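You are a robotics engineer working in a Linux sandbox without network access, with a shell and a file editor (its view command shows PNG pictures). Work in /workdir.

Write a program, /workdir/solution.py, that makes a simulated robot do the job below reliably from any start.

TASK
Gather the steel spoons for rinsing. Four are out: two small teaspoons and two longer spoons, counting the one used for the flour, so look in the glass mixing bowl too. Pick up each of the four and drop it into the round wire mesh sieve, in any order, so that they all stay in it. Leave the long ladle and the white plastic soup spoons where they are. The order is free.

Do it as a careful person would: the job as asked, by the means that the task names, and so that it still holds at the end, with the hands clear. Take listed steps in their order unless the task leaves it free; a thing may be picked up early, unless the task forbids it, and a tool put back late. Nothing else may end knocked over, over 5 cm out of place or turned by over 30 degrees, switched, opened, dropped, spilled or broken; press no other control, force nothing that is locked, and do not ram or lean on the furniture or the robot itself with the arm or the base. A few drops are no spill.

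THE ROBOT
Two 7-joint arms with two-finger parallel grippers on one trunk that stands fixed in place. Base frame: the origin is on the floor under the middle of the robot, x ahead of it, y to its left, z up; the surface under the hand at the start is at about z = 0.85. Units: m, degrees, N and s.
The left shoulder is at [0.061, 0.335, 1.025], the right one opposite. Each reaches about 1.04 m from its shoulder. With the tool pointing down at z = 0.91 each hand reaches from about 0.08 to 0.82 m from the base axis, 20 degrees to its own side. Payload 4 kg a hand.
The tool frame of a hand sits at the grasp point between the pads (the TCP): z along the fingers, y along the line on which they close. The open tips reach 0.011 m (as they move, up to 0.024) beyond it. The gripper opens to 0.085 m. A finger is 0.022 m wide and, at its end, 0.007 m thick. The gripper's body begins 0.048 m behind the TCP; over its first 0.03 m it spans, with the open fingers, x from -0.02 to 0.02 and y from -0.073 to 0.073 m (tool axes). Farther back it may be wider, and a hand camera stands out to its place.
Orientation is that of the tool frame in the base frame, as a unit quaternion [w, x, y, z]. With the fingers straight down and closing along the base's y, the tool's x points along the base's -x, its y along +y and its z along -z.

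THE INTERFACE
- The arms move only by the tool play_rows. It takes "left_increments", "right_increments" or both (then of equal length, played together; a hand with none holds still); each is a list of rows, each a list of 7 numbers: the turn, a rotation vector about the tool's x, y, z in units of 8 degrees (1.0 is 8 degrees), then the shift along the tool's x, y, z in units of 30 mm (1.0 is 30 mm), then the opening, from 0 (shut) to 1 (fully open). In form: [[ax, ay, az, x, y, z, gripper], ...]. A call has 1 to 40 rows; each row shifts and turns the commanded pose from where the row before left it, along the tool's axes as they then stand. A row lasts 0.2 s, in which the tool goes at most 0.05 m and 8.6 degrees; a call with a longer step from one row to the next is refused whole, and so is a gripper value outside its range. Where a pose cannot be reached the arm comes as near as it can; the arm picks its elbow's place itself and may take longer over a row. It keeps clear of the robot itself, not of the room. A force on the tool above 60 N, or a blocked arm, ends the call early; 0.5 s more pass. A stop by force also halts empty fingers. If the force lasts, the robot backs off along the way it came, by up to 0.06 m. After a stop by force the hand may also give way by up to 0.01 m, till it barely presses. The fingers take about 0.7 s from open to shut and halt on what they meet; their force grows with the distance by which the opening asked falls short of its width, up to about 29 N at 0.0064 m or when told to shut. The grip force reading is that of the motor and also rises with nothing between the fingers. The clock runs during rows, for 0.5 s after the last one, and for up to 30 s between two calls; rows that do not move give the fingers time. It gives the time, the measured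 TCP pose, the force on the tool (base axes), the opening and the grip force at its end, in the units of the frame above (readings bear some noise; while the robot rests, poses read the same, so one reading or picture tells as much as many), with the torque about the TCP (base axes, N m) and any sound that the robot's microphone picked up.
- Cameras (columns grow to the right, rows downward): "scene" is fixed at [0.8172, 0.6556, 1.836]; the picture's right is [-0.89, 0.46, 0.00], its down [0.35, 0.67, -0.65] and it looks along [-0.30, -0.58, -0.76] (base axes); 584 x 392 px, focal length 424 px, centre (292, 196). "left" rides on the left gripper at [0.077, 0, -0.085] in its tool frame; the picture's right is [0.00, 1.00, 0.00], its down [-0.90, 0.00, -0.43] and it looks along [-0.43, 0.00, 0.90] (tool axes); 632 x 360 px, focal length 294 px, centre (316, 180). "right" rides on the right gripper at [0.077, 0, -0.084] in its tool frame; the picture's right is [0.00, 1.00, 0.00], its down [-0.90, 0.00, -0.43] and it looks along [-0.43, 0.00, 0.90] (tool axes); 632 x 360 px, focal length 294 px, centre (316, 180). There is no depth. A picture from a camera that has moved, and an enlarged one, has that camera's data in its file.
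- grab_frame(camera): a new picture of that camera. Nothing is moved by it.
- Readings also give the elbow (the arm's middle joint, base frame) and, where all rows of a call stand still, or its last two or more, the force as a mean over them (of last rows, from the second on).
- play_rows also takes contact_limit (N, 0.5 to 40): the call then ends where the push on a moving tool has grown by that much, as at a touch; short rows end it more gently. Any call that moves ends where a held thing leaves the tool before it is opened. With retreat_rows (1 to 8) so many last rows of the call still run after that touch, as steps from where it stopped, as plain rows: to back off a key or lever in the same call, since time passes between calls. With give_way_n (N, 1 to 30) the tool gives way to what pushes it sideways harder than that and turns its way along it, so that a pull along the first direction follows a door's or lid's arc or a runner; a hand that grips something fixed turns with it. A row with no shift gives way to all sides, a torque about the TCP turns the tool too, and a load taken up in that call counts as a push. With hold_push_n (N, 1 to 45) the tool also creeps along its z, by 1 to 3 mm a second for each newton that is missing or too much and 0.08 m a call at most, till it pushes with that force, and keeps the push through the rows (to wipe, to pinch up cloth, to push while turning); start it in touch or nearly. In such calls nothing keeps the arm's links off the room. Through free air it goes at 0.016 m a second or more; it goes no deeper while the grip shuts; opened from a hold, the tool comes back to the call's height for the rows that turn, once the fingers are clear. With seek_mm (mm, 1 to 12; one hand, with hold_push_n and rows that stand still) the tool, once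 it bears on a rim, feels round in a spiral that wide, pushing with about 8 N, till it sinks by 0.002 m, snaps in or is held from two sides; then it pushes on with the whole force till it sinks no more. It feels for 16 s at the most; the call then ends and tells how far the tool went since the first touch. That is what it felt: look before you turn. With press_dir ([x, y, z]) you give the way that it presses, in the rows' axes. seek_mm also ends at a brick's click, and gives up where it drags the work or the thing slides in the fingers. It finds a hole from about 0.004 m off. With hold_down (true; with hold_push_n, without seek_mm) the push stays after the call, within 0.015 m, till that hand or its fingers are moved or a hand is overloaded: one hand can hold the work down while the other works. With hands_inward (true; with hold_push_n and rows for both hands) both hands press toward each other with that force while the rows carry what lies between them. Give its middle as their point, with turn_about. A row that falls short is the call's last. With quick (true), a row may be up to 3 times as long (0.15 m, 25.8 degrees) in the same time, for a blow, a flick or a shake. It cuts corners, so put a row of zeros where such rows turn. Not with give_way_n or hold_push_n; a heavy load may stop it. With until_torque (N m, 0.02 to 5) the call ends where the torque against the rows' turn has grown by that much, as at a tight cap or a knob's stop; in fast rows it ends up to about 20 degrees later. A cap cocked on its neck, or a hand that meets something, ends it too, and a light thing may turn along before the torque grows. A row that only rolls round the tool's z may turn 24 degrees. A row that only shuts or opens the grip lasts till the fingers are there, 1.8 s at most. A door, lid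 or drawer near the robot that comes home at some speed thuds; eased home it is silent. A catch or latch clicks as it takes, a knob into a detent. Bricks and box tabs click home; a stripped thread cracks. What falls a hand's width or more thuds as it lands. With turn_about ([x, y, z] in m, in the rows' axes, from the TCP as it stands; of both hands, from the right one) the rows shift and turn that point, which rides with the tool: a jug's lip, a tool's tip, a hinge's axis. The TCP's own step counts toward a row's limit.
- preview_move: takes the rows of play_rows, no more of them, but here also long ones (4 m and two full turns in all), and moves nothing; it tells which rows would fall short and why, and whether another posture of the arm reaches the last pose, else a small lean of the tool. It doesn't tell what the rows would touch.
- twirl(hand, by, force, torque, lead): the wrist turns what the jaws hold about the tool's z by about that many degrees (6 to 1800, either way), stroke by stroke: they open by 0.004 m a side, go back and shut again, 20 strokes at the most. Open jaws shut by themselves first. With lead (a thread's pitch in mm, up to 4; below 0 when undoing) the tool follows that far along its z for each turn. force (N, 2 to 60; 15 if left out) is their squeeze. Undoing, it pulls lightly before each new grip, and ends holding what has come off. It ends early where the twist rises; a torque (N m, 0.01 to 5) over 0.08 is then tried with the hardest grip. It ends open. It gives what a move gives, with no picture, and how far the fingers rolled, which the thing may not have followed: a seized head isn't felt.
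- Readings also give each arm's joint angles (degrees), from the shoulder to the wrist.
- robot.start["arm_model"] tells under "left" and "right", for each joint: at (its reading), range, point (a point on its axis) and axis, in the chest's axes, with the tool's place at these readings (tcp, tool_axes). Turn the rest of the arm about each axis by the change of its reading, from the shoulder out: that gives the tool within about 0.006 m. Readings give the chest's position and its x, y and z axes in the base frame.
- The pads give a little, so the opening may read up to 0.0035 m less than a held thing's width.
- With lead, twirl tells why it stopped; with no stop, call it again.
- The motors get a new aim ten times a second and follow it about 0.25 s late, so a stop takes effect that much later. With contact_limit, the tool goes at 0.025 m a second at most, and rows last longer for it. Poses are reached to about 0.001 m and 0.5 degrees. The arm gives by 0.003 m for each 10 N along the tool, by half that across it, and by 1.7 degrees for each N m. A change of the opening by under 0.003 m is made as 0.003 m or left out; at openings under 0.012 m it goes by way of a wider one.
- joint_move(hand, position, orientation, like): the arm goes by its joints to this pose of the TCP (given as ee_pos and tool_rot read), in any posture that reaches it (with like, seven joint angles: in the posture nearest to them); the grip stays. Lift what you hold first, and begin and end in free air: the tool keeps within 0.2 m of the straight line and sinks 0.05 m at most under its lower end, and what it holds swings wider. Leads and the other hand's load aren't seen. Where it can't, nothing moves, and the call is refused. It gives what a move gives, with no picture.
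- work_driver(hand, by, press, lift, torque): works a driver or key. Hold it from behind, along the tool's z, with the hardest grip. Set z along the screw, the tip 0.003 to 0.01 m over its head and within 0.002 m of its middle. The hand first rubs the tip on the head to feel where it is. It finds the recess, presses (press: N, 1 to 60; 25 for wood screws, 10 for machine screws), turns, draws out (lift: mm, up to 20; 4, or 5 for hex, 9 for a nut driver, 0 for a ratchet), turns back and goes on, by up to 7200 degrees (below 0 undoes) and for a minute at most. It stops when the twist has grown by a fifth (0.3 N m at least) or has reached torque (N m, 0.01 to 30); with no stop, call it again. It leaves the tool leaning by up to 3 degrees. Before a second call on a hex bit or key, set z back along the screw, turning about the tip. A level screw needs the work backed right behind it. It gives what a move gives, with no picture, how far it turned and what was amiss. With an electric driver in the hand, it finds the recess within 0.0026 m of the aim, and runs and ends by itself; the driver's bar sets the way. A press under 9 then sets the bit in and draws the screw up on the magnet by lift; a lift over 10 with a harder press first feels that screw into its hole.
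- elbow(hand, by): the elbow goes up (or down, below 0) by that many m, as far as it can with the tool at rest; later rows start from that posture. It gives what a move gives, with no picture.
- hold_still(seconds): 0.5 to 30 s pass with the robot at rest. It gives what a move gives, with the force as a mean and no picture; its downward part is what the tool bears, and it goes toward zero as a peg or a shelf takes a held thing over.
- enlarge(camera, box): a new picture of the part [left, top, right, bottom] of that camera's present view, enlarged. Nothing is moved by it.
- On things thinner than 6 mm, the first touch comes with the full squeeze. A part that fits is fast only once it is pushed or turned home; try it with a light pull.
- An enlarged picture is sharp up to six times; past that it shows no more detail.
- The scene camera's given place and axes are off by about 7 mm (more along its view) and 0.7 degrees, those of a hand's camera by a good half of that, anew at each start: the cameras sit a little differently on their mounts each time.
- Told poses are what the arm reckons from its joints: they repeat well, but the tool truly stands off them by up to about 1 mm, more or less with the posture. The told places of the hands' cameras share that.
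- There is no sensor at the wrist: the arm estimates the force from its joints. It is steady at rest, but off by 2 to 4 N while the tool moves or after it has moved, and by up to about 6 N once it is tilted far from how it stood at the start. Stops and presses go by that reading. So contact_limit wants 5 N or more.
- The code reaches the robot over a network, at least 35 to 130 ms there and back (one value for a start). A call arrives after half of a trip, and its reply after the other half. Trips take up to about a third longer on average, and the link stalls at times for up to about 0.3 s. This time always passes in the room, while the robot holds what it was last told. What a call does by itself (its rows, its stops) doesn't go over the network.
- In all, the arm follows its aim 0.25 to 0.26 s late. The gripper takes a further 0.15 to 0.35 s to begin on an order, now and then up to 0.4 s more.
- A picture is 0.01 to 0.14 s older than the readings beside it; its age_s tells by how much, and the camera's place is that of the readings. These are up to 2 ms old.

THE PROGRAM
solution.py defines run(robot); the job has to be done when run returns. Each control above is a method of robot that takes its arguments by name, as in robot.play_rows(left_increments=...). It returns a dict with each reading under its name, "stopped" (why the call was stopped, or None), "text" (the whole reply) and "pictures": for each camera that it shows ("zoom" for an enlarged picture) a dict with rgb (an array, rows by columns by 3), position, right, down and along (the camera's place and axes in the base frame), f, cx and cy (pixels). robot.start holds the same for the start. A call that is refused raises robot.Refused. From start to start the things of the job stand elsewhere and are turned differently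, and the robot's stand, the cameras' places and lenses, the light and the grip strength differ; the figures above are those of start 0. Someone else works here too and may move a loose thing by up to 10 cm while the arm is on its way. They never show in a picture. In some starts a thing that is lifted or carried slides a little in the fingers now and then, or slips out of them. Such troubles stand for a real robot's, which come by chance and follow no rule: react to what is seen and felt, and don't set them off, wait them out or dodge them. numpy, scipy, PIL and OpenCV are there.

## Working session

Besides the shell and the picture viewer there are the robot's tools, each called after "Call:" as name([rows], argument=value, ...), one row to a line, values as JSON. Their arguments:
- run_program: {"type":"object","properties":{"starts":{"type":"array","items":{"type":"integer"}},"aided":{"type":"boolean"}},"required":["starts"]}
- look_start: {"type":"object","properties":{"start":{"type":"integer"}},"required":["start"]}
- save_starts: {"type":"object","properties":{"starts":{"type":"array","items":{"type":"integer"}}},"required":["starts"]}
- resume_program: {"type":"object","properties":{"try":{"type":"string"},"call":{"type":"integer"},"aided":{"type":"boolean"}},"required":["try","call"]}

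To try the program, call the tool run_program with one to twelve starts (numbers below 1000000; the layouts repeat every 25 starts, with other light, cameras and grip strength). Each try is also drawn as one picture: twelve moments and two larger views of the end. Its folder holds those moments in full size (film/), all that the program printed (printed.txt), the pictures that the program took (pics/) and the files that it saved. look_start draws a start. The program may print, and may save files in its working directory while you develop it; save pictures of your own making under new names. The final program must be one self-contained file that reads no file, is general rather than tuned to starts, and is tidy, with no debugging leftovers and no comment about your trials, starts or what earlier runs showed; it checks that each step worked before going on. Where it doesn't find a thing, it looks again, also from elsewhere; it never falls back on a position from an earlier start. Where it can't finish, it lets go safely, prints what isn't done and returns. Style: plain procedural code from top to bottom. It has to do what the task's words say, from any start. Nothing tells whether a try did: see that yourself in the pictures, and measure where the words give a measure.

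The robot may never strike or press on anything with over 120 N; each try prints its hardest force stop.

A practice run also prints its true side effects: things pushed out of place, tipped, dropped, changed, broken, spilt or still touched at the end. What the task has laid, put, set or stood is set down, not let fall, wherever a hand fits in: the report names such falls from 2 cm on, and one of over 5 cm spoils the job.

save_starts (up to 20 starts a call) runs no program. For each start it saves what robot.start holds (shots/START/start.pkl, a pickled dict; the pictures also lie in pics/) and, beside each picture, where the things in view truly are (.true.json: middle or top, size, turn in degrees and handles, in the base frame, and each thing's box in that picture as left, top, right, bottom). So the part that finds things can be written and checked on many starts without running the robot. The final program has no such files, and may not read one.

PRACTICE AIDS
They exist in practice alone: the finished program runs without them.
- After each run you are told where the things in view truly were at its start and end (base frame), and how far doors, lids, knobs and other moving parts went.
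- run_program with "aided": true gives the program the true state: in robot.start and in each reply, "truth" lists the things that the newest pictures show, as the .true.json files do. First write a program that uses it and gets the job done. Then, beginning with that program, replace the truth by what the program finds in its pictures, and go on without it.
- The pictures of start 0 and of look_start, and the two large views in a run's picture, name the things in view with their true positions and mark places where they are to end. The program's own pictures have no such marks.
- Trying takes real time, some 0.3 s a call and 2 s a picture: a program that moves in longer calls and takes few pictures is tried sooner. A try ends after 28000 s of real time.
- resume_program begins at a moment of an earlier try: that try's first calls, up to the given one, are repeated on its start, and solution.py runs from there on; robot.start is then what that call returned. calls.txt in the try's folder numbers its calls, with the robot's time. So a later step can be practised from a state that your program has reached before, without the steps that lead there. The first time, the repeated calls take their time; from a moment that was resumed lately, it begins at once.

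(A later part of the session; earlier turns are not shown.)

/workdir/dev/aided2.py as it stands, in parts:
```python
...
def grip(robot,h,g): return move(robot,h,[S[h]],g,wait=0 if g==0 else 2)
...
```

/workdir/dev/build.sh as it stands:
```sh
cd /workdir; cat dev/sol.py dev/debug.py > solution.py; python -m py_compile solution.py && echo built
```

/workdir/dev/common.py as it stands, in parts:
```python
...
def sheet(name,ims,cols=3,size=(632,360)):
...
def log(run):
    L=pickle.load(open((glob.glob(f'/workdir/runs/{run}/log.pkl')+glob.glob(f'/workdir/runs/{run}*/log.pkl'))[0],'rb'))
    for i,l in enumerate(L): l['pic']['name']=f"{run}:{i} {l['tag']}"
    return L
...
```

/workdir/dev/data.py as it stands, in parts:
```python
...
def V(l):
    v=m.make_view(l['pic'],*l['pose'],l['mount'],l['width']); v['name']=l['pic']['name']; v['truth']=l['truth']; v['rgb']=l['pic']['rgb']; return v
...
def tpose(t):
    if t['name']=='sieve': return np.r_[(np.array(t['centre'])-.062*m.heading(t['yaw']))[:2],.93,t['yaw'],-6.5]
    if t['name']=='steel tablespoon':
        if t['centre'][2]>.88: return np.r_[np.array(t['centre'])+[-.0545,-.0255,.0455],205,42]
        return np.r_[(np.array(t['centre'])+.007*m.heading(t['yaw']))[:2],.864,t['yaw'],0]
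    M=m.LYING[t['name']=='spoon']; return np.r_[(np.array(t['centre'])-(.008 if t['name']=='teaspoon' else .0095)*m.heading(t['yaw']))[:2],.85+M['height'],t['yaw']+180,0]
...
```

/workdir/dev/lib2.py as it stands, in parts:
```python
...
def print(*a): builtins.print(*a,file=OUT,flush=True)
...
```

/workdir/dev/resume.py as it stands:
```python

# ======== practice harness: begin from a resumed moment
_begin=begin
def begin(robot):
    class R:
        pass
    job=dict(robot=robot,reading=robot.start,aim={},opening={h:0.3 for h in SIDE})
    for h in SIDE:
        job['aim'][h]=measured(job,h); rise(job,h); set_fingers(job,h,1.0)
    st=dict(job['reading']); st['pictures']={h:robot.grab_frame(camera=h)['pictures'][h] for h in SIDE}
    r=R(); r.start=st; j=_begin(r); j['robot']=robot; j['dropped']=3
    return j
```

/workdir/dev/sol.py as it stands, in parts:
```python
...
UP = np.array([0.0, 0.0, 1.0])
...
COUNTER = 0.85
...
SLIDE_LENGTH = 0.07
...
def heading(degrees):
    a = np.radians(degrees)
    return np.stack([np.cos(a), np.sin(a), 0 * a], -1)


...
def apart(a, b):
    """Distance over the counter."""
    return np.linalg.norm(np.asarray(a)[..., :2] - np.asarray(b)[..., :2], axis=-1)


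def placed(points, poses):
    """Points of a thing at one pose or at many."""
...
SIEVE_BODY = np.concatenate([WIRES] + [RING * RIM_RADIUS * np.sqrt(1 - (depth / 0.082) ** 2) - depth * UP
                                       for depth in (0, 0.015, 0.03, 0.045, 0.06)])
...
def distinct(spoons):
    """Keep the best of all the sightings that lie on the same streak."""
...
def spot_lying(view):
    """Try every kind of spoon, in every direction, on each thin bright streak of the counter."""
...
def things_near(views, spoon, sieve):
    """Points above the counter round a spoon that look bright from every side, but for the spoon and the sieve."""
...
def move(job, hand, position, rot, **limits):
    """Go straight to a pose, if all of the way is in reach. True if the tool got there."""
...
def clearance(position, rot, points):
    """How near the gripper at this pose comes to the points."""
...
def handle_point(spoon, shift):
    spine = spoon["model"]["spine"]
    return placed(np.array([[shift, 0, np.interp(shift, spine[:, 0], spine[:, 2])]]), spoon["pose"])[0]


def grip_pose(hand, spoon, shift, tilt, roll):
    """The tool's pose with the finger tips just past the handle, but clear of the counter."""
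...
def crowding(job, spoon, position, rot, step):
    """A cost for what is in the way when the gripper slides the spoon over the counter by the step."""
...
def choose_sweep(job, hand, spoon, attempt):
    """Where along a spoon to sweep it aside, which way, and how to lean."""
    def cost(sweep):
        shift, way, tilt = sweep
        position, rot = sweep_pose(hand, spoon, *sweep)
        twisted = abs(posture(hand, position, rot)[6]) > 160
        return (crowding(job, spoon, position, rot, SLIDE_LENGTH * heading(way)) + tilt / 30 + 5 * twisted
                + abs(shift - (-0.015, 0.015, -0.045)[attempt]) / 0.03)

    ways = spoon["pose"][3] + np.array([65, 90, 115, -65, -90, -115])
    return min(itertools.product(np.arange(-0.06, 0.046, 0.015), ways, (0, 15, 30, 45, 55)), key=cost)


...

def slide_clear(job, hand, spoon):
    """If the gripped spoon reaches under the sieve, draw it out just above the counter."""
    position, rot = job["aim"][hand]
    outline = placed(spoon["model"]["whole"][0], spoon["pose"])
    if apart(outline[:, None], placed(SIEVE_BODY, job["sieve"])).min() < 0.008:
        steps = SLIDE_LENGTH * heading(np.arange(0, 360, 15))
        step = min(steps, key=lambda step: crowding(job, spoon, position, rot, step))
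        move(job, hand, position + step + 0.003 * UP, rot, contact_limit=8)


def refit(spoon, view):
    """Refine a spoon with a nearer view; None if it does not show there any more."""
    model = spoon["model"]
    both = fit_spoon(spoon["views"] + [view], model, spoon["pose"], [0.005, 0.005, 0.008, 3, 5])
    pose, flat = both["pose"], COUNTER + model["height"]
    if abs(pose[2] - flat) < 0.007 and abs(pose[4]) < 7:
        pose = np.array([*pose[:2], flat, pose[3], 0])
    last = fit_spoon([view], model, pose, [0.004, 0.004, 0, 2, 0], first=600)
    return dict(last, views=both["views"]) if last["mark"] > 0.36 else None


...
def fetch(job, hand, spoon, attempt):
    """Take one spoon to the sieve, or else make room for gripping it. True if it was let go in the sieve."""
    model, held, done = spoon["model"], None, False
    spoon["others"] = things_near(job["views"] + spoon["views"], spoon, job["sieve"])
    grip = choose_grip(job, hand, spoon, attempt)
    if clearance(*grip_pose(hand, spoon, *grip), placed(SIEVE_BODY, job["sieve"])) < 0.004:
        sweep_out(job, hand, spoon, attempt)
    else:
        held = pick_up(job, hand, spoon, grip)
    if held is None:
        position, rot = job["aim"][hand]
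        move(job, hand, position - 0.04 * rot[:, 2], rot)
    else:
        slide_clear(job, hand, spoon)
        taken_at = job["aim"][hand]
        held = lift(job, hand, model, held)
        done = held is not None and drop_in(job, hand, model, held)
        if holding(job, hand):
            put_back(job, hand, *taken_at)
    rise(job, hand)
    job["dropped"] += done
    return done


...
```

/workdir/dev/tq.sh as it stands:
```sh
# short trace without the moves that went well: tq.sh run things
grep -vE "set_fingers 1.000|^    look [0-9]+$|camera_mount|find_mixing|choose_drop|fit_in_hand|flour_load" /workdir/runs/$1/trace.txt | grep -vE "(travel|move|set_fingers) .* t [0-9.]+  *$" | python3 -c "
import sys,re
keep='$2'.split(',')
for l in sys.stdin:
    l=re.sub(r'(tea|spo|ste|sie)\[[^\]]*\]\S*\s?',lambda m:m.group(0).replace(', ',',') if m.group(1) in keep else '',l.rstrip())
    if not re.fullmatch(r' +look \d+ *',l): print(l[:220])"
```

Call:
resume_program(try="013_start75", call=311, aided=true)

```text
start 75: the program ran to its end; ended at 734 s after 107 calls; force stops 0; side effects: ladle was pushed out of place; picture: runs/019_start75/film.png
truly, at the start (base frame, m): teaspoon middle [0.297, 0.18, 0.857], turned -178.0 degrees; sieve middle [0.34, -0.139, 0.896], turned 105.0 degrees; teaspoon middle [0.58, 0.11, 0.857], turned 0.0 degrees; spoon middle [0.416, 0.386, 0.859], turned -74.0 degrees; steel tablespoon middle [0.818, -0.217, 0.905], turned -152.0 degrees; ladle middle [0.55, -0.15, 0.894], turned -86.0 degrees; chopped green chilli bowl middle [0.645, -0.045, 0.868], turned -90.0 degrees; chopped coriander bowl middle [0.655, -0.14, 0.868], turned -90.0 degrees; chopped onion bowl middle [0.65, 0.05, 0.868], turned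 -90.0 degrees; measuring jug middle [0.665, -0.365, 0.922], turned -125.0 degrees; spice box lid middle [0.595, 0.26, 0.857], turned -90.0 degrees
truly, at the end (base frame, m): teaspoon middle [0.379, -0.212, 0.892], turned 122.0 degrees; sieve middle [0.341, -0.139, 0.896], turned 105.0 degrees; teaspoon middle [0.367, -0.179, 0.891], turned -171.0 degrees; spoon middle [0.396, -0.194, 0.908], turned 177.0 degrees; steel tablespoon middle [0.377, -0.177, 0.911], turned 26.0 degrees; measuring jug middle [0.665, -0.365, 0.922], turned -125.0 degrees; ladle middle [0.575, -0.148, 0.89], turned -87.0 degrees; glass mixing bowl middle [0.852, -0.181, 0.89], turned -90.0 degrees; chopped coriander bowl middle [0.658, -0.141, 0.868], turned -95.0 degrees; chopped green chilli bowl middle [0.645, -0.045, 0.868], turned -90.0 degrees; used soup spoon middle [0.879, -0.017, 0.869], turned 24.0 degrees; steel kadai pan middle [0.695, -0.69, 1.036], turned -65.0 degrees; chopped onion bowl middle [0.65, 0.05, 0.868], turned -90.0 degrees; small steel plate middle [0.852, 0.024, 0.86], turned -90.0 degrees; soup spoon middle [0.835, 0.05, 0.869], turned 104.0 degrees
truly, parts that move: big burner knob turns from 0 (shut) to 170 (open) degrees: 0 at the start, 0 to 0 on the way, 0 at the end; kitchen scale tare button slides from 0 (shut) to 2 (open) mm: -0 at the start, -0 to -0 on the way, -0 at the end; pot cupboard drawer slides from 0 (shut) to 575 (open) mm: 0 at the start, 0 to 0 on the way, 0 at the end
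All four spoons were dropped into the sieve, and none is left outside it.
```

Call:
resume_program(try="013_start83", call=434, aided=true)

```text
start 83: the program ran to its end; ended at 1320 s after 529 calls; force stops 0; side effects: none; picture: runs/020_start83/film.png
truly, at the start (base frame, m): teaspoon middle [0.34, 0.17, 0.857], turned 0.0 degrees; sieve middle [0.33, -0.05, 0.896], turned -90.0 degrees; teaspoon middle [0.53, 0.11, 0.857], turned 0.0 degrees; spoon middle [0.224, 0.394, 0.859], turned 62.0 degrees; steel tablespoon middle [0.768, -0.217, 0.905], turned -152.0 degrees; ladle middle [0.5, -0.15, 0.894], turned -86.0 degrees; chopped coriander bowl middle [0.605, -0.14, 0.868], turned -90.0 degrees; chopped green chilli bowl middle [0.595, -0.045, 0.868], turned -90.0 degrees; spice box lid middle [0.545, 0.26, 0.857], turned -90.0 degrees; chopped onion bowl middle [0.6, 0.05, 0.868], turned -90.0 degrees; kitchen scale tare button middle [0.482, 0.45, 0.869], slid to -0.0 (shut 0.0, open 0.002); measuring jug middle [0.615, -0.365, 0.922], turned -125.0 degrees; kitchen scale middle [0.565, 0.51, 0.859], turned -87.0 degrees; glass mixing bowl middle [0.802, -0.181, 0.89], turned -90.0 degrees; cumin seed cup middle [0.703, 0.274, 0.868], turned -90.0 degrees; top brown cabinet drawer middle [0.472, 0.35, 0.728], slid to 0.0 (shut 0.0, open 0.575)
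truly, at the end (base frame, m): teaspoon middle [0.414, 0.035, 0.857], turned 126.0 degrees; sieve middle [0.333, -0.054, 0.896], turned -79.0 degrees; teaspoon middle [0.349, -0.032, 0.899], turned 166.0 degrees; spoon middle [0.344, -0.008, 0.907], turned 152.0 degrees; steel tablespoon middle [0.296, -0.023, 0.899], turned -127.0 degrees; measuring jug middle [0.615, -0.365, 0.922], turned -125.0 degrees; ladle middle [0.5, -0.15, 0.894], turned -86.0 degrees; glass mixing bowl middle [0.802, -0.181, 0.89], turned -90.0 degrees; chopped coriander bowl middle [0.605, -0.14, 0.868], turned -90.0 degrees; skimmer middle [0.831, -0.57, 1.237], turned -175.0 degrees; chopped green chilli bowl middle [0.595, -0.045, 0.868], turned -90.0 degrees; steel kadai pan middle [0.645, -0.69, 1.036], turned -65.0 degrees; used soup spoon middle [0.829, -0.017, 0.869], turned 24.0 degrees; turner middle [0.83, -0.67, 1.246], turned 180.0 degrees; big burner pan support middle [0.645, -0.69, 0.964], turned -90.0 degrees; chopped onion bowl middle [0.6, 0.05, 0.868], turned -90.0 degrees
truly, parts that move: kitchen scale tare button slides from 0 (shut) to 2 (open) mm: -0 at the start, -0 to -0 on the way, -0 at the end; top brown cabinet drawer slides from 0 (shut) to 575 (open) mm: 0 at the start, 0 to 0 on the way, 0 at the end; big burner knob turns from 0 (shut) to 170 (open) degrees: 0 at the start, 0 to 0 on the way, 0 at the end; small burner knob turns from 0 (shut) to 170 (open) degrees: 0 at the start, 0 to 0 on the way, 0 at the end
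Not done: a steel spoon may still be outside the sieve.
```

```bash
cd /workdir; sh dev/tq.sh 019_start75 ste | head -50; cd dev; python - <<'EOF'
from data import *
L=log('019_start75'); last=None
for i,l in enumerate(L):
    T=[(t['centre'],t['yaw'],t['tilt']) for t in l['truth'] if t['name']=='ladle']
    if T and T!=last: print(i,l['tag'],T); last=T
EOF
```

```text
> survey
  = find_sieve [0.3564 -0.1989 0.9306 105.1 -6.0]
  = survey True
  = outside_sieve (<flour spoon [0.4188 -0.2751 0.8575 207.3 0.0] 0.92>)
> look_over
    look 10 ste[0.437,-0.267,0.86]-152/22
  = follow [0.3570 -0.1986 0.9306 105.2 -6.0] 0.61
  = outside_sieve (<flour spoon [0.4192 -0.2739 0.8575 206.1 0.0] 0.77>)
  = look_over <flour spoon [0.4192 -0.2739 0.8575 206.1 0.0] 0.77>
  = choose_grip (-0.020, 25, -20)
> sweep_out
  = choose_sweep (-0.015, 296.116, 45)
    look 11 ste[0.437,-0.267,0.86]-152/22
  = refit <flour spoon [0.4200 -0.2750 0.8575 207.3 0.0] 0.75>
  = sweep_out None
  = fetch False
> look_over
    look 12 ste[0.475,-0.326,0.86]-115/22
  = follow [0.3554 -0.1992 0.9306 106.4 -6.0] 0.54
  = outside_sieve (<flour spoon [0.4651 -0.3424 0.8575 243.3 0.0] 0.96>)
  = look_over <flour spoon [0.4651 -0.3424 0.8575 243.3 0.0] 0.96>
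  = choose_grip (0.010, 0, 0)
> pick_up
    look 13 ste[0.475,-0.326,0.86]-115/22
  = refit <flour spoon [0.4675 -0.3418 0.8575 243.5 0.0] 0.70>
    look 14 ste[0.475,-0.326,0.86]-115/22
  = refit <flour spoon [0.4664 -0.3437 0.8575 243.1 0.0] 0.58>
  = pick_up [-0.0100 0.0000 -0.0180 0.0 0.0]
> lift
    look 15 ste[0.476,-0.326,0.915]-115/21
    look 16 ste[0.475,-0.326,1.013]-115/21
  = lift [-0.0100 0.0000 -0.0180 0.0 0.0]
> lower_into_sieve
    look 17 ste[0.367,-0.193,1.057]27/19
  = follow [0.3577 -0.1996 0.9306 105.3 -6.0] 0.62
    look 18 ste[0.397,-0.181,1.007]27/19
  = follow [0.3573 -0.1998 0.9306 105.0 -6.0] 0.70
    look 19 ste[0.406,-0.177,0.944]26/19
  = follow [0.3580 -0.2000 0.9306 104.9 -6.0] 0.72
  = lower_into_sieve True
  = fetch True
> look_in_bowl
    look 20 ste[0.377,-0.177,0.911]26/19
    look 21 ste[0.377,-0.177,0.911]26/19
  = spot_standing <flour spoonS [0.8729 -0.0351 0.9438 70.6 43.6] 0.32>
  = look_in_bowl None
> survey
  = find_sieve [0.3573 -0.1994 0.9332 105.4 -6.4]
  = survey True
  = outside_sieve ()
0 survey [([0.555, -0.149, 0.894], -87.0, 4)]
15 lift [([0.575, -0.148, 0.89], -87.0, 32)]
```

```bash
cd /workdir && grep -A12 "choose_sweep" runs/020_start83/trace.txt | grep -vE "set_fingers" | python3 -c "
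import sys,re
for l in sys.stdin:
    l=re.sub(r'(spo|ste|sie)\[[^\]]*\]\S*\s?','',l.rstrip()); print(l[:260])" | head -48; grep -E "choose_sweep|choose_grip" runs/020_start83/trace.txt | awk '{printf "%s;",$0}'
```

```text
  = choose_grip (0.020, -25, -10);  = choose_grip (0.020, -25, -15);  = choose_grip (0.000, 0, 0);  = choose_grip (0.020, -25, -20);  = choose_grip (0.010, -25, -20);  = choose_grip (0.020, -25, -10);  = choose_grip (0.000, -25, -20);  = choose_grip (0.020, -25, -15);  = choose_grip (0.010, -25, -20);  = choose_grip (0.010, -25, -20);  = choose_grip (0.010, -25, -20);  = choose_grip (0.010, -25, -20);  = choose_grip (0.010, -25, -20);  = choose_grip (0.020, -25, -15);  = choose_grip (0.010, -25, -20);  = choose_grip (0.010, -25, -20);  = choose_grip (0.010, -25, -20);  = choose_grip (0.000, -25, -20);
```

```bash
cd /workdir && grep -A14 "choose_grip" runs/020_start83/trace.txt | python3 -c "
import sys,re
for l in sys.stdin:
    l=re.sub(r'(spo|ste)\[[^\]]*\]\S*\s?','',l.rstrip()); l=re.sub(r'tea\[[^\]]*0\.(89|9)\d*\]\S*\s?','',l); print(l[:200])" | head -34; sed -n '/^def grip_pose/,/^def refit/p' dev/sol.py | head -40
```

```text
  = choose_grip (0.020, -25, -10)
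> pick_up
    l travel [0.4446 0.0078 1.0800] -50 w 0.0847 t 525.9
    l set_fingers 0.270  w 0.0228 t 527.5
    l move [0.4840 -0.0141 0.9697] -50 w 0.0228 t 528.6
    look 11 tea[0.418, 0.037, 0.857]128/3 sie[0.328, -0.05, 0.896]-90/3 
  = refit <teaspoon [0.4205 0.0311 0.8593 308.6 0.0] 0.79>
    l move [0.4561 0.0028 0.9072] -49 w 0.0228 t 529.8
    look 12 tea[0.418, 0.037, 0.857]128/3 sie[0.328, -0.05, 0.896]-90/3 
  = refit <teaspoon [0.4212 0.0307 0.8593 309.5 0.0] 0.67>
    l move [0.4452 0.0092 0.8804] -48 w 0.0228 t 531.8
    l set_fingers 0.000  w 0.0 t 533.0
    l set_fingers 0.300  w 0.0258 t 534.1
  = pick_up None
    l move [0.4612 0.0008 0.9161] -48 w 0.0258 t 535.1
--
  = choose_grip (0.020, -25, -15)
> pick_up
    l set_fingers 0.270  w 0.0224 t 544.0
    l move [0.4925 -0.0073 0.9689] -50 w 0.0224 t 545.6
    look 14 tea[0.419, 0.038, 0.857]128/18 sie[0.328, -0.05, 0.896]-90/3 
  = refit <teaspoon [0.4222 0.0331 0.8593 307.4 0.0] 0.73>
    l move [0.4616 0.0072 0.9076] -49 w 0.0224 t 546.9
    look 15 tea[0.419, 0.038, 0.857]128/18 sie[0.328, -0.05, 0.896]-90/3 
  = refit <teaspoon [0.4226 0.0326 0.8593 306.0 0.0] 0.59>
    l move [0.4479 0.0110 0.8814] -51 w 0.0224 t 549.0
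    l set_fingers 0.000  w 0.0 t 550.1
    l set_fingers 0.300  w 0.0258 t 551.2
  = pick_up None
    l move [0.4659 0.0039 0.9164] -51 w 0.0258 t 552.1
    l move [0.4659 0.0039 1.0800] -51 w 0.0258 t 553.9
--
  = choose_grip (0.000, 0, 0)
> pick_up
def grip_pose(hand, spoon, shift, tilt, roll):
    """The tool's pose with the finger tips just past the handle, but clear of the counter."""
    model, pose, point = spoon["model"], spoon["pose"], handle_point(spoon, shift)
    rot = within_reach(hand, point + 0.014 * UP, tool(pose[3] + 180 * model["standing"], tilt, roll))
    lowest = point[2] + 0.01 * rot[2, 2] - 0.011 * abs(rot[2, 0]) - 0.018 * abs(rot[2, 1])
    short = max(0.0, COUNTER + 0.0015 - lowest) / -rot[2, 2]
    return point - (FINGER_TIP - 0.01 + short) * rot[:, 2], rot


def choose_grip(job, hand, spoon, attempt):
    """Where along the handle to grip and how to lean: as upright as the things beside it allow."""
    model, wanted = spoon["model"], (0.0, 0.01, -0.01)[attempt]
    if model["standing"]:
        return 0.0, 17, 0
    sieve, others = placed(SIEVE_BODY, job["sieve"]), spoon["others"]
    others = others[(apart(others, spoon["pose"]) < 0.1) & (others[:, 2] < COUNTER + 0.04)]

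    def cost(grip):
        shift, tilt, roll = grip
        position, rot = grip_pose(hand, spoon, *grip)
        bite = handle_point(spoon, shift)[2] - COUNTER - 0.018 * abs(rot[2, 1])
        lacking = np.array([0.008 - clearance(position, rot, sieve), 0.004 - clearance(position, rot, others),
                            0.0045 - bite]).clip(0)
        return lacking @ [1000, 400, 1000] + abs(shift - wanted) / 0.02 + abs(tilt + 2) / 20 + abs(roll) / 8

    return min(itertools.product((0.0, -0.01, -0.02, 0.01, 0.02), range(-25, 26, 5), range(-20, 21, 5)), key=cost)


def crowding(job, spoon, position, rot, step):
    """A cost for what is in the way when the gripper slides the spoon over the counter by the step."""
    sieve, others = placed(SIEVE_BODY, job["sieve"]), spoon["others"]
    outline = placed(spoon["model"]["whole"][0][::4], spoon["pose"])
    gaps = [min(clearance(position + share * step, rot, points) for share in (0, 0.5, 1)) for points in (sieve, others)]
    swept, low = np.concatenate([outline + step / 2, outline + step]), others[others[:, 2] < COUNTER + 0.02]
    lacking = [0.007 - gaps[0], 0.008 - gaps[1], 0.06 - apart(outline[:, None] + step, sieve).min(),
               0.015 - apart(swept[:, None], low).min(initial=1.0),
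               min(0.0, WELL_INSIDE - 0.07 - outline[:, 0].min()) - step[0]]
    return np.clip(lacking, 0, None) @ [1000, 400, 100, 200, 300]

Exception ignored on flushing sys.stdout:
BrokenPipeError: [Errno 32] Broken pipe
```

```bash
cd /workdir/dev && python - <<'EOF'
s=open('sol.py').read()
def rep(a,b):
    global s
    assert s.count(a)==1,(s.count(a),a)
    s=s.replace(a,b)
def between(a,b,new):
    global s
    i=s.index(a); j=s.index(b,i); s=s[:i]+new+s[j:]
between('def choose_grip(','def crowding(','''def grip_lack(job, hand, spoon, grip):
    """By how much a grip comes too near the sieve, or the higher finger tip fails to get down beside the handle."""
    position, rot = grip_pose(hand, spoon, *grip)
    bite = handle_point(spoon, grip[0])[2] - COUNTER - 0.018 * abs(rot[2, 1])
    return max(0.0, 0.008 - clearance(position, rot, placed(SIEVE_BODY, job["sieve"]))) + max(0.0, 0.0045 - bite)


def choose_grip(job, hand, spoon, attempt):
    """Where along the handle to grip and how to lean: as upright as the things beside it allow.

    The pictures make things seem taller than they are, so what is high up counts for only so much.
    """
    if spoon["model"]["standing"]:
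        return 0.0, 17, 0
    others = spoon["others"][apart(spoon["others"], spoon["pose"]) < 0.12]
    low, high = others[others[:, 2] < COUNTER + 0.04], others[others[:, 2] >= COUNTER + 0.04]

    def cost(grip):
        shift, tilt, roll = grip
        position, rot = grip_pose(hand, spoon, *grip)
        near = [400 * max(0.0, 0.006 - clearance(position, rot, points)) for points in (low, high)]
        awkward = abs(shift - (0.0, 0.01, -0.01)[attempt]) / 0.02 + abs(tilt + 2) / 20 + abs(roll) / 8
        return 1000 * grip_lack(job, hand, spoon, grip) + near[0] + min(near[1], 3.0) + awkward

    return min(itertools.product((0.0, -0.01, -0.02, 0.01, 0.02), range(-25, 26, 5), range(-20, 21, 5)), key=cost)


''')
rep('''    if clearance(*grip_pose(hand, spoon, *grip), placed(SIEVE_BODY, job["sieve"])) < 0.004:
''','''    if grip_lack(job, hand, spoon, grip) > (0.0 if attempt else 0.002):
''')
open('sol.py','w').write(s)
EOF
cat > t52.py <<'EOF'
from data import *
from sol import *
import sys
for run in sys.argv[1:]:
  for d in sorted(glob.glob(f'/workdir/runs/{run}*')):
    L=log(os.path.basename(d)); row=[]; views=[]
    for i,l in enumerate(L):
        if l['tag']=='survey':
            views=(views if i and L[i-1]['tag']=='survey' else [])+[V(l)]
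            S=([tpose(t) for t in l['truth'] if t['name']=='sieve'] or [S if i else None])[0]
        if l['tag']=='look_over' and i+2<len(L) and L[i+1]['tag'] in('pick_up','sweep_out') and len(row)<6:
            v=V(l); f=distinct([s for s in spot_lying(v) if s['mark']>.6]); s=min(f,key=lambda s:apart(s['pose'],L[i+1]['pose'][0]))
            job=dict(sieve=S,views=views); s['others']=things_near(views+[v],s,S); g=choose_grip(job,l['hand'],s,0); P=grip_pose(l['hand'],s,*g); O=s['others']
            row.append(f"{i}:{g} lack{1e3*grip_lack(job,l['hand'],s,g):.1f} tall{1e3*clearance(*P,O[O[:,2]>=.89]):.0f}/{1e3*clearance(*grip_pose(l['hand'],s,0,0,0),O[O[:,2]>=.89]):.0f}")
    print(d[-2:],'; '.join(row))
EOF
python t52.py 019 020 012 013_start7[68] 013_start81
```

```text
75 10:(-0.02, 25, -20) lack8.7 tall-17/7; 12:(0.0, 0, 0) lack0.0 tall23/23
83 10:(0.02, -25, -20) lack5.1 tall-6/33; 13:(0.02, -25, -20) lack5.1 tall-5/33; 17:(0.0, 0, 0) lack0.0 tall10/10; 37:(0.02, -25, -20) lack6.2 tall-2/27; 40:(0.02, -25, -20) lack6.2 tall-2/17; 43:(0.02, -25, -20) lack5.8 tall-3/27
58 6:(0.0, 0, -10) lack0.0 tall7/-10; 14:(-0.02, 25, 0) lack0.0 tall0/-14; 22:(0.0, 0, 0) lack0.0 tall10/10; 25:(0.0, -5, 0) lack0.0 tall5/0; 39:(0.0, -5, 0) lack0.0 tall9/6; 57:(0.0, 0, 0) lack0.0 tall32/32
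59 6:(-0.01, 5, -5) lack0.0 tall3/-19; 14:(0.0, 0, 15) lack0.0 tall25/18; 18:(-0.02, 25, 20) lack0.0 tall-13/40; 26:(0.0, 0, 0) lack0.0 tall18/18
67 6:(0.0, 0, -10) lack0.0 tall7/-12; 10:(0.0, 0, -10) lack0.0 tall5/-13; 13:(0.0, 5, -10) lack0.0 tall7/-12; 21:(-0.02, 20, 0) lack0.0 tall11/-14; 24:(0.0, 0, 0) lack0.0 tall8/8; 29:(0.0, 0, 0) lack0.0 tall12/12
68 6:(0.0, -10, -5) lack0.0 tall6/-14; 14:(0.0, 0, 0) lack0.0 tall27/27; 22:(0.0, 10, 0) lack0.0 tall8/-6
71 6:(0.0, -15, -10) lack0.0 tall7/-13; 14:(0.0, 0, 0) lack0.0 tall18/18; 22:(0.0, 0, 0) lack0.0 tall35/35; 25:(0.0, 10, 0) lack0.0 tall6/4
72 6:(0.0, -10, -5) lack0.0 tall6/-14; 10:(0.0, 0, 0) lack0.0 tall21/21; 18:(0.0, 0, 0) lack0.0 tall18/18; 26:(0.0, 5, 0) lack0.0 tall6/2
73 6:(0.0, -5, 0) lack0.0 tall-21/-24; 9:(0.0, 0, 0) lack0.0 tall-23/-23; 17:(0.0, 0, 0) lack0.0 tall47/47; 25:(0.0, 0, 0) lack0.0 tall8/8; 28:(0.0, 10, 0) lack0.0 tall10/-1
74 6:(0.0, -20, 0) lack0.0 tall6/-13; 14:(0.0, 0, 0) lack0.0 tall20/20; 22:(0.0, 10, 0) lack0.0 tall9/-1
76 6:(0.0, -20, -15) lack0.0 tall11/-24; 9:(0.0, 0, 0) lack0.0 tall20/20; 17:(0.0, 0, 0) lack0.0 tall9/9; 23:(0.02, -10, 0) lack0.0 tall7/-19; 27:(0.0, 0, 0) lack0.0 tall8/8; 32:(0.0, 0, 0) lack0.0 tall27/27
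78 6:(0.0, -20, -5) lack0.0 tall6/-8; 12:(0.0, 0, 0) lack0.0 tall25/25; 16:(0.0, 0, 0) lack0.0 tall34/34; 22:(0.0, 5, 0) lack0.0 tall8/-0; 32:(0.0, 5, 0) lack0.0 tall9/-0; 62:(0.0, 5, -15) lack0.0 tall-23/1
81 6:(0.01, -25, 0) lack0.0 tall9/-14; 9:(0.0, 0, 0) lack0.0 tall11/11; 13:(0.0, 0, 0) lack0.0 tall9/9; 21:(0.0, 5, 0) lack0.0 tall6/-2; 29:(0.0, 5, 0) lack0.0 tall9/3
```

```bash
cd /workdir/dev && python - <<'EOF'
from data import *
L=log('019_start75')
for i in range(9,18): print(i,L[i]['tag'],L[i]['pose'][0].round(3),[(t['centre'],t['yaw'],t['tilt']) for t in L[i]['truth'] if t['name']=='ladle'])
sheet('a',[L[i]['pic'] for i in (10,11,12,13,14,15)],3)
EOF
grep -A22 "choose_sweep" ../runs/019_start75/trace.txt | grep -E "move|travel" | cut -c1-150
```

```text
9 survey [ 0.215 -0.376  1.08 ] [([0.555, -0.149, 0.894], -87.0, 4)]
10 look_over [ 0.441 -0.35   1.08 ] [([0.555, -0.149, 0.894], -87.0, 4)]
11 sweep_out [ 0.445 -0.293  0.912] [([0.555, -0.149, 0.894], -87.0, 4)]
12 look_over [ 0.409 -0.385  1.08 ] [([0.555, -0.149, 0.894], -87.0, 4)]
13 pick_up [ 0.461 -0.351  0.976] [([0.555, -0.149, 0.894], -87.0, 4)]
14 pick_up [ 0.464 -0.351  0.906] [([0.555, -0.149, 0.894], -87.0, 4)]
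15 lift [ 0.462 -0.352  0.93 ] [([0.575, -0.148, 0.89], -87.0, 32)]
16 lift [ 0.461 -0.352  1.029] [([0.575, -0.148, 0.89], -87.0, 32)]
17 lower_into_sieve [ 0.378 -0.188  1.088] [([0.575, -0.148, 0.89], -87.0, 32)]
    r travel [0.4673 -0.3379 1.0800] 116 w 0.0852 t 607.8  
    r move [0.4673 -0.3379 0.9611] 116 w 0.0236 t 610.6  
    r move [0.4455 -0.2934 0.9116] 116 w 0.0236 t 611.6  
    r move [0.4307 -0.2628 0.8762] 116 w 0.0236 t 614.4  
    r move [0.4615 -0.3256 0.8762] 116 w 0.0236 t 617.9  
    r move [0.4739 -0.3510 0.9045] 116 w 0.0236 t 618.7  
    r move [0.4739 -0.3510 1.0800] 116 w 0.0236 t 620.5  
    r travel [0.4093 -0.3848 1.0800] 9 w 0.0236 t 626.4  
    r travel [0.4606 -0.3513 1.0800] -117 w 0.0852 t 637.5  
```

View /workdir/out/a.png

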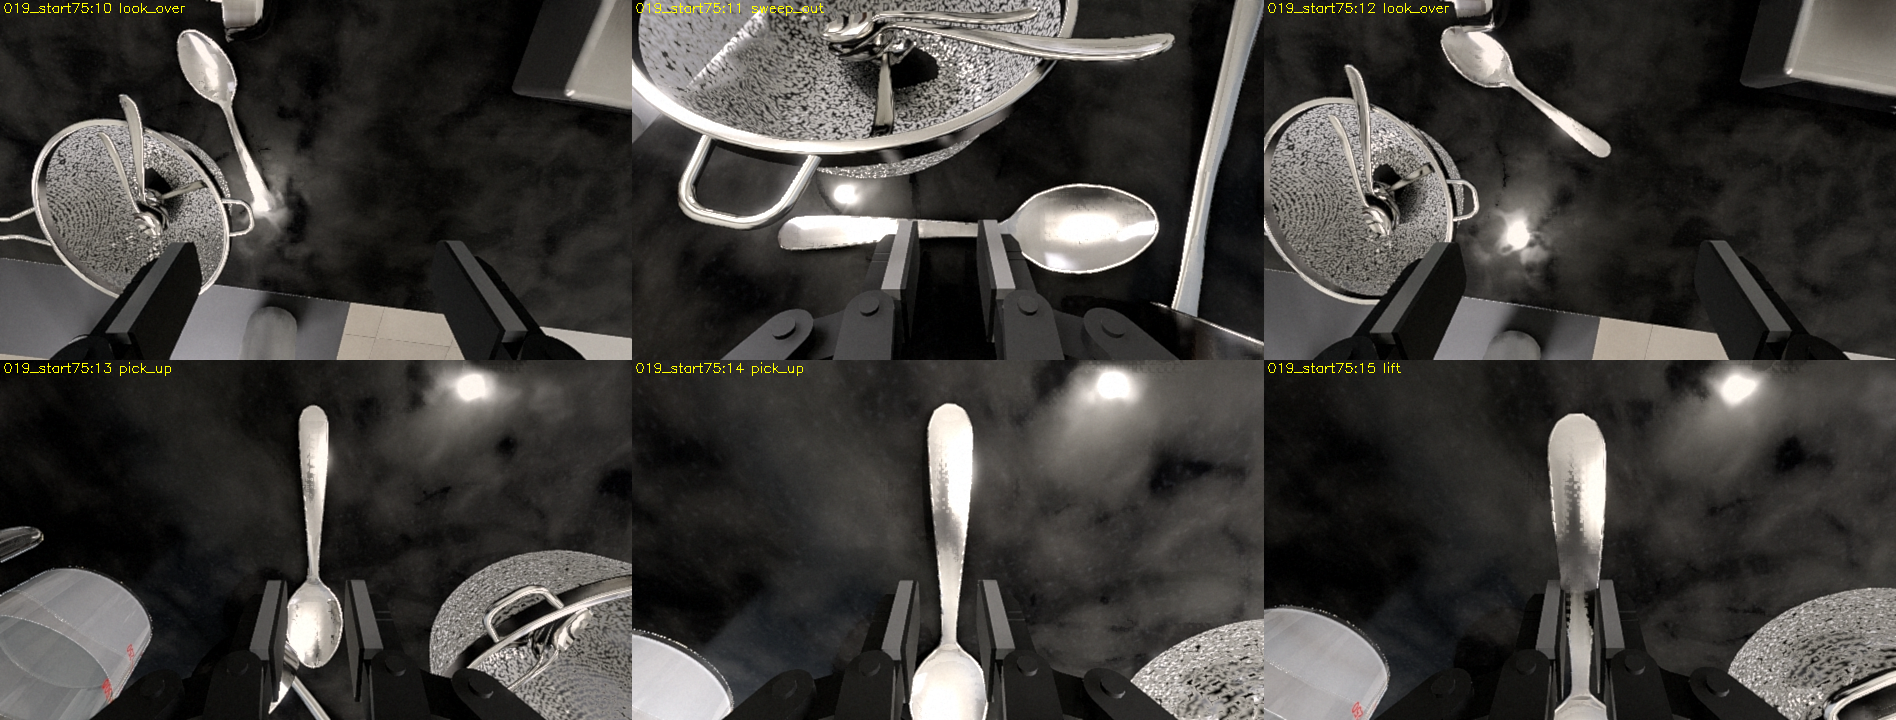

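```bash
cd /workdir/dev && python - <<'EOF'
s=open('sol.py').read()
def rep(a,b):
    global s
    assert s.count(a)==1,(s.count(a),a)
    s=s.replace(a,b)
def between(a,b,new):
    global s
    i=s.index(a); j=s.index(b,i); s=s[:i]+new+s[j:]
rep('min(near[1], 3.0)','min(near[1], 1.5)')
between('def slide_clear(','def refit(spoon, view):','''def slide_clear(job, hand, spoon):
    """If the gripped spoon reaches under the sieve or another thing, draw it out just above the counter."""
    position, rot = job["aim"][hand]
    outline, others = placed(spoon["model"]["whole"][0], spoon["pose"])[:, None], spoon["others"]
    under_sieve = apart(outline, placed(SIEVE_BODY, job["sieve"])).min() < 0.008
    under_other = apart(outline, others[others[:, 2] > COUNTER + 0.05]).min(initial=1.0) < 0.016
    if position[2] < COUNTER + 0.035 and (under_sieve or under_other):
        steps = (SLIDE_LENGTH if under_sieve else 0.03) * heading(np.arange(0, 360, 15))
        step = min(steps, key=lambda step: crowding(job, spoon, position, rot, step))
        move(job, hand, position + step + 0.003 * UP, rot, contact_limit=8)


''')
rep('''    """Where along a spoon to sweep it aside, which way, and how to lean."""
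    def cost(sweep):''','''    """Where along a spoon to sweep it aside, which way, and how to lean."""
    tip, end = spoon["model"]["spine"][[0, -1], 0]

    def cost(sweep):''')
rep('''abs(shift - (-0.015, 0.015, -0.045)[attempt]) / 0.03)''','''abs(shift - (0.35, 0.0, 0.7)[attempt] * tip) / 0.03)''')
rep('''np.arange(-0.06, 0.046, 0.015), ways, (0, 15, 30, 45, 55))''','''np.linspace(tip + 0.02, end - 0.02, 9), ways, (0, 15, 30, 45, 55))''')
open('sol.py','w').write(s)
d=open('debug.py').read()
d=d.replace("'sweep_out')","'sweep_out','slide_clear')"); open('debug.py','w').write(d)
t=open('t52.py').read()
t=t.replace("""row.append(f"{i}:{g} lack""","""row.append(f"{i}:{g} over{1e3*apart(placed(s['model']['whole'][0],s['pose'])[:,None],O[O[:,2]>.9]).min(initial=1):.0f} lack""").replace(""" tall{1e3*clearance(*P,O[O[:,2]>=.89]):.0f}/{1e3*clearance(*grip_pose(l['hand'],s,0,0,0),O[O[:,2]>=.89]):.0f}""","")
open('t52.py','w').write(t)
EOF
python t52.py 019 020 012; cd .. && cat dev/sol.py dev/debug.py dev/resume.py > solution.py && python -m py_compile solution.py && echo ok
```

```text
75 10:(-0.02, 25, -20) over14 lack8.7; 12:(0.0, 0, 0) over14 lack0.0
83 10:(0.02, -25, -20) over26 lack5.1; 13:(0.02, -25, -20) over27 lack5.1; 17:(0.0, 0, 0) over18 lack0.0; 37:(0.02, -25, -20) over28 lack6.2; 40:(0.02, -25, -20) over24 lack6.2; 43:(0.02, -25, -20) over28 lack5.8
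58 6:(0.0, 0, -10) over15 lack0.0; 14:(-0.02, 25, 0) over17 lack0.0; 22:(0.0, 0, 0) over13 lack0.0; 25:(0.0, -5, 0) over13 lack0.0; 39:(0.0, -5, 0) over14 lack0.0; 57:(0.0, 0, 0) over14 lack0.0
59 6:(0.0, 0, 0) over16 lack0.0; 14:(0.0, 0, 15) over57 lack0.0; 18:(-0.02, 25, 20) over66 lack0.0; 26:(0.0, 0, 0) over14 lack0.0
67 6:(0.0, 0, -10) over15 lack0.0; 10:(0.0, 0, 0) over14 lack0.0; 13:(0.0, 0, 0) over14 lack0.0; 21:(-0.02, 20, 0) over17 lack0.0; 24:(0.0, 0, 0) over32 lack0.0; 29:(0.0, 0, 0) over16 lack0.0
68 6:(0.0, -10, -5) over13 lack0.0; 14:(0.0, 0, 0) over38 lack0.0; 22:(0.0, 10, 0) over43 lack0.0
71 6:(0.0, 0, 0) over16 lack0.0; 14:(0.0, 0, 0) over42 lack0.0; 22:(0.0, 0, 0) over68 lack0.0; 25:(0.0, 10, 0) over29 lack0.0
72 6:(0.0, -10, -5) over13 lack0.0; 10:(0.0, 0, 0) over42 lack0.0; 18:(0.0, 0, 0) over59 lack0.0; 26:(0.0, 5, 0) over26 lack0.0
73 6:(0.0, -5, 0) over15 lack0.0; 9:(0.0, 0, 0) over14 lack0.0; 17:(0.0, 0, 0) over56 lack0.0; 25:(0.0, 0, 0) over38 lack0.0; 28:(0.0, 10, 0) over13 lack0.0
74 6:(0.0, -20, 0) over13 lack0.0; 14:(0.0, 0, 0) over77 lack0.0; 22:(0.0, 10, 0) over14 lack0.0
ok
```

Call:
resume_program(try="013_start75", call=311, aided=true)

```text
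start 75: the program ran to its end; ended at 729 s after 109 calls; force stops 0; side effects: none; picture: runs/021_start75/film.png
truly, at the start (base frame, m): teaspoon middle [0.297, 0.18, 0.857], turned -178.0 degrees; sieve middle [0.34, -0.139, 0.896], turned 105.0 degrees; teaspoon middle [0.58, 0.11, 0.857], turned 0.0 degrees; spoon middle [0.416, 0.386, 0.859], turned -74.0 degrees; steel tablespoon middle [0.818, -0.217, 0.905], turned -152.0 degrees; ladle middle [0.55, -0.15, 0.894], turned -86.0 degrees; chopped green chilli bowl middle [0.645, -0.045, 0.868], turned -90.0 degrees; chopped coriander bowl middle [0.655, -0.14, 0.868], turned -90.0 degrees; chopped onion bowl middle [0.65, 0.05, 0.868], turned -90.0 degrees; measuring jug middle [0.665, -0.365, 0.922], turned -125.0 degrees; spice box lid middle [0.595, 0.26, 0.857], turned -90.0 degrees
truly, at the end (base frame, m): teaspoon middle [0.38, -0.212, 0.892], turned 122.0 degrees; sieve middle [0.341, -0.139, 0.896], turned 105.0 degrees; teaspoon middle [0.367, -0.179, 0.891], turned -171.0 degrees; spoon middle [0.396, -0.194, 0.908], turned 178.0 degrees; steel tablespoon middle [0.379, -0.181, 0.91], turned 27.0 degrees; measuring jug middle [0.665, -0.365, 0.922], turned -125.0 degrees; ladle middle [0.555, -0.149, 0.894], turned -87.0 degrees; glass mixing bowl middle [0.852, -0.181, 0.89], turned -90.0 degrees; chopped coriander bowl middle [0.658, -0.141, 0.868], turned -95.0 degrees; chopped green chilli bowl middle [0.645, -0.045, 0.868], turned -90.0 degrees; used soup spoon middle [0.879, -0.017, 0.869], turned 24.0 degrees; steel kadai pan middle [0.695, -0.69, 1.036], turned -65.0 degrees; chopped onion bowl middle [0.65, 0.05, 0.868], turned -90.0 degrees; small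 steel plate middle [0.852, 0.024, 0.86], turned -90.0 degrees; soup spoon middle [0.835, 0.05, 0.869], turned 104.0 degrees
truly, parts that move: big burner knob turns from 0 (shut) to 170 (open) degrees: 0 at the start, 0 to 0 on the way, 0 at the end; kitchen scale tare button slides from 0 (shut) to 2 (open) mm: -0 at the start, -0 to -0 on the way, -0 at the end; pot cupboard drawer slides from 0 (shut) to 575 (open) mm: 0 at the start, 0 to 0 on the way, 0 at the end
All four spoons were dropped into the sieve, and none is left outside it.
```

Call:
resume_program(try="013_start83", call=434, aided=true)

```text
start 83: the program ran to its end; ended at 681 s after 141 calls; force stops 0; side effects: none; picture: runs/022_start83/film.png
truly, at the start (base frame, m): teaspoon middle [0.34, 0.17, 0.857], turned 0.0 degrees; sieve middle [0.33, -0.05, 0.896], turned -90.0 degrees; teaspoon middle [0.53, 0.11, 0.857], turned 0.0 degrees; spoon middle [0.224, 0.394, 0.859], turned 62.0 degrees; steel tablespoon middle [0.768, -0.217, 0.905], turned -152.0 degrees; ladle middle [0.5, -0.15, 0.894], turned -86.0 degrees; chopped coriander bowl middle [0.605, -0.14, 0.868], turned -90.0 degrees; chopped green chilli bowl middle [0.595, -0.045, 0.868], turned -90.0 degrees; spice box lid middle [0.545, 0.26, 0.857], turned -90.0 degrees; chopped onion bowl middle [0.6, 0.05, 0.868], turned -90.0 degrees; kitchen scale tare button middle [0.482, 0.45, 0.869], slid to -0.0 (shut 0.0, open 0.002); measuring jug middle [0.615, -0.365, 0.922], turned -125.0 degrees; kitchen scale middle [0.565, 0.51, 0.859], turned -87.0 degrees; glass mixing bowl middle [0.802, -0.181, 0.89], turned -90.0 degrees; cumin seed cup middle [0.703, 0.274, 0.868], turned -90.0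 degrees; top brown cabinet drawer middle [0.472, 0.35, 0.728], slid to 0.0 (shut 0.0, open 0.575)
truly, at the end (base frame, m): teaspoon middle [0.379, 0.005, 0.908], turned 155.0 degrees; sieve middle [0.324, -0.055, 0.896], turned -90.0 degrees; teaspoon middle [0.351, -0.016, 0.895], turned -179.0 degrees; spoon middle [0.367, 0.042, 0.922], turned -141.0 degrees; steel tablespoon middle [0.281, 0.005, 0.903], turned -163.0 degrees; measuring jug middle [0.615, -0.365, 0.922], turned -125.0 degrees; ladle middle [0.5, -0.15, 0.894], turned -86.0 degrees; glass mixing bowl middle [0.802, -0.181, 0.89], turned -90.0 degrees; chopped coriander bowl middle [0.605, -0.14, 0.868], turned -90.0 degrees; skimmer middle [0.831, -0.57, 1.237], turned -175.0 degrees; chopped green chilli bowl middle [0.595, -0.045, 0.868], turned -90.0 degrees; used soup spoon middle [0.829, -0.017, 0.869], turned 24.0 degrees; steel kadai pan middle [0.645, -0.69, 1.036], turned -65.0 degrees; chopped onion bowl middle [0.6, 0.05, 0.868], turned -90.0 degrees; turner middle [0.83, -0.67, 1.246], turned 180.0 degrees; small steel plate middle [0.802, 0.024, 0.86], turned -90.0 degrees
truly, parts that move: kitchen scale tare button slides from 0 (shut) to 2 (open) mm: -0 at the start, -0 to -0 on the way, -0 at the end; top brown cabinet drawer slides from 0 (shut) to 575 (open) mm: 0 at the start, 0 to 0 on the way, 0 at the end; big burner knob turns from 0 (shut) to 170 (open) degrees: 0 at the start, 0 to 0 on the way, 0 at the end; small burner knob turns from 0 (shut) to 170 (open) degrees: 0 at the start, 0 to 0 on the way, 0 at the end
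All four spoons were dropped into the sieve, and none is left outside it.
```

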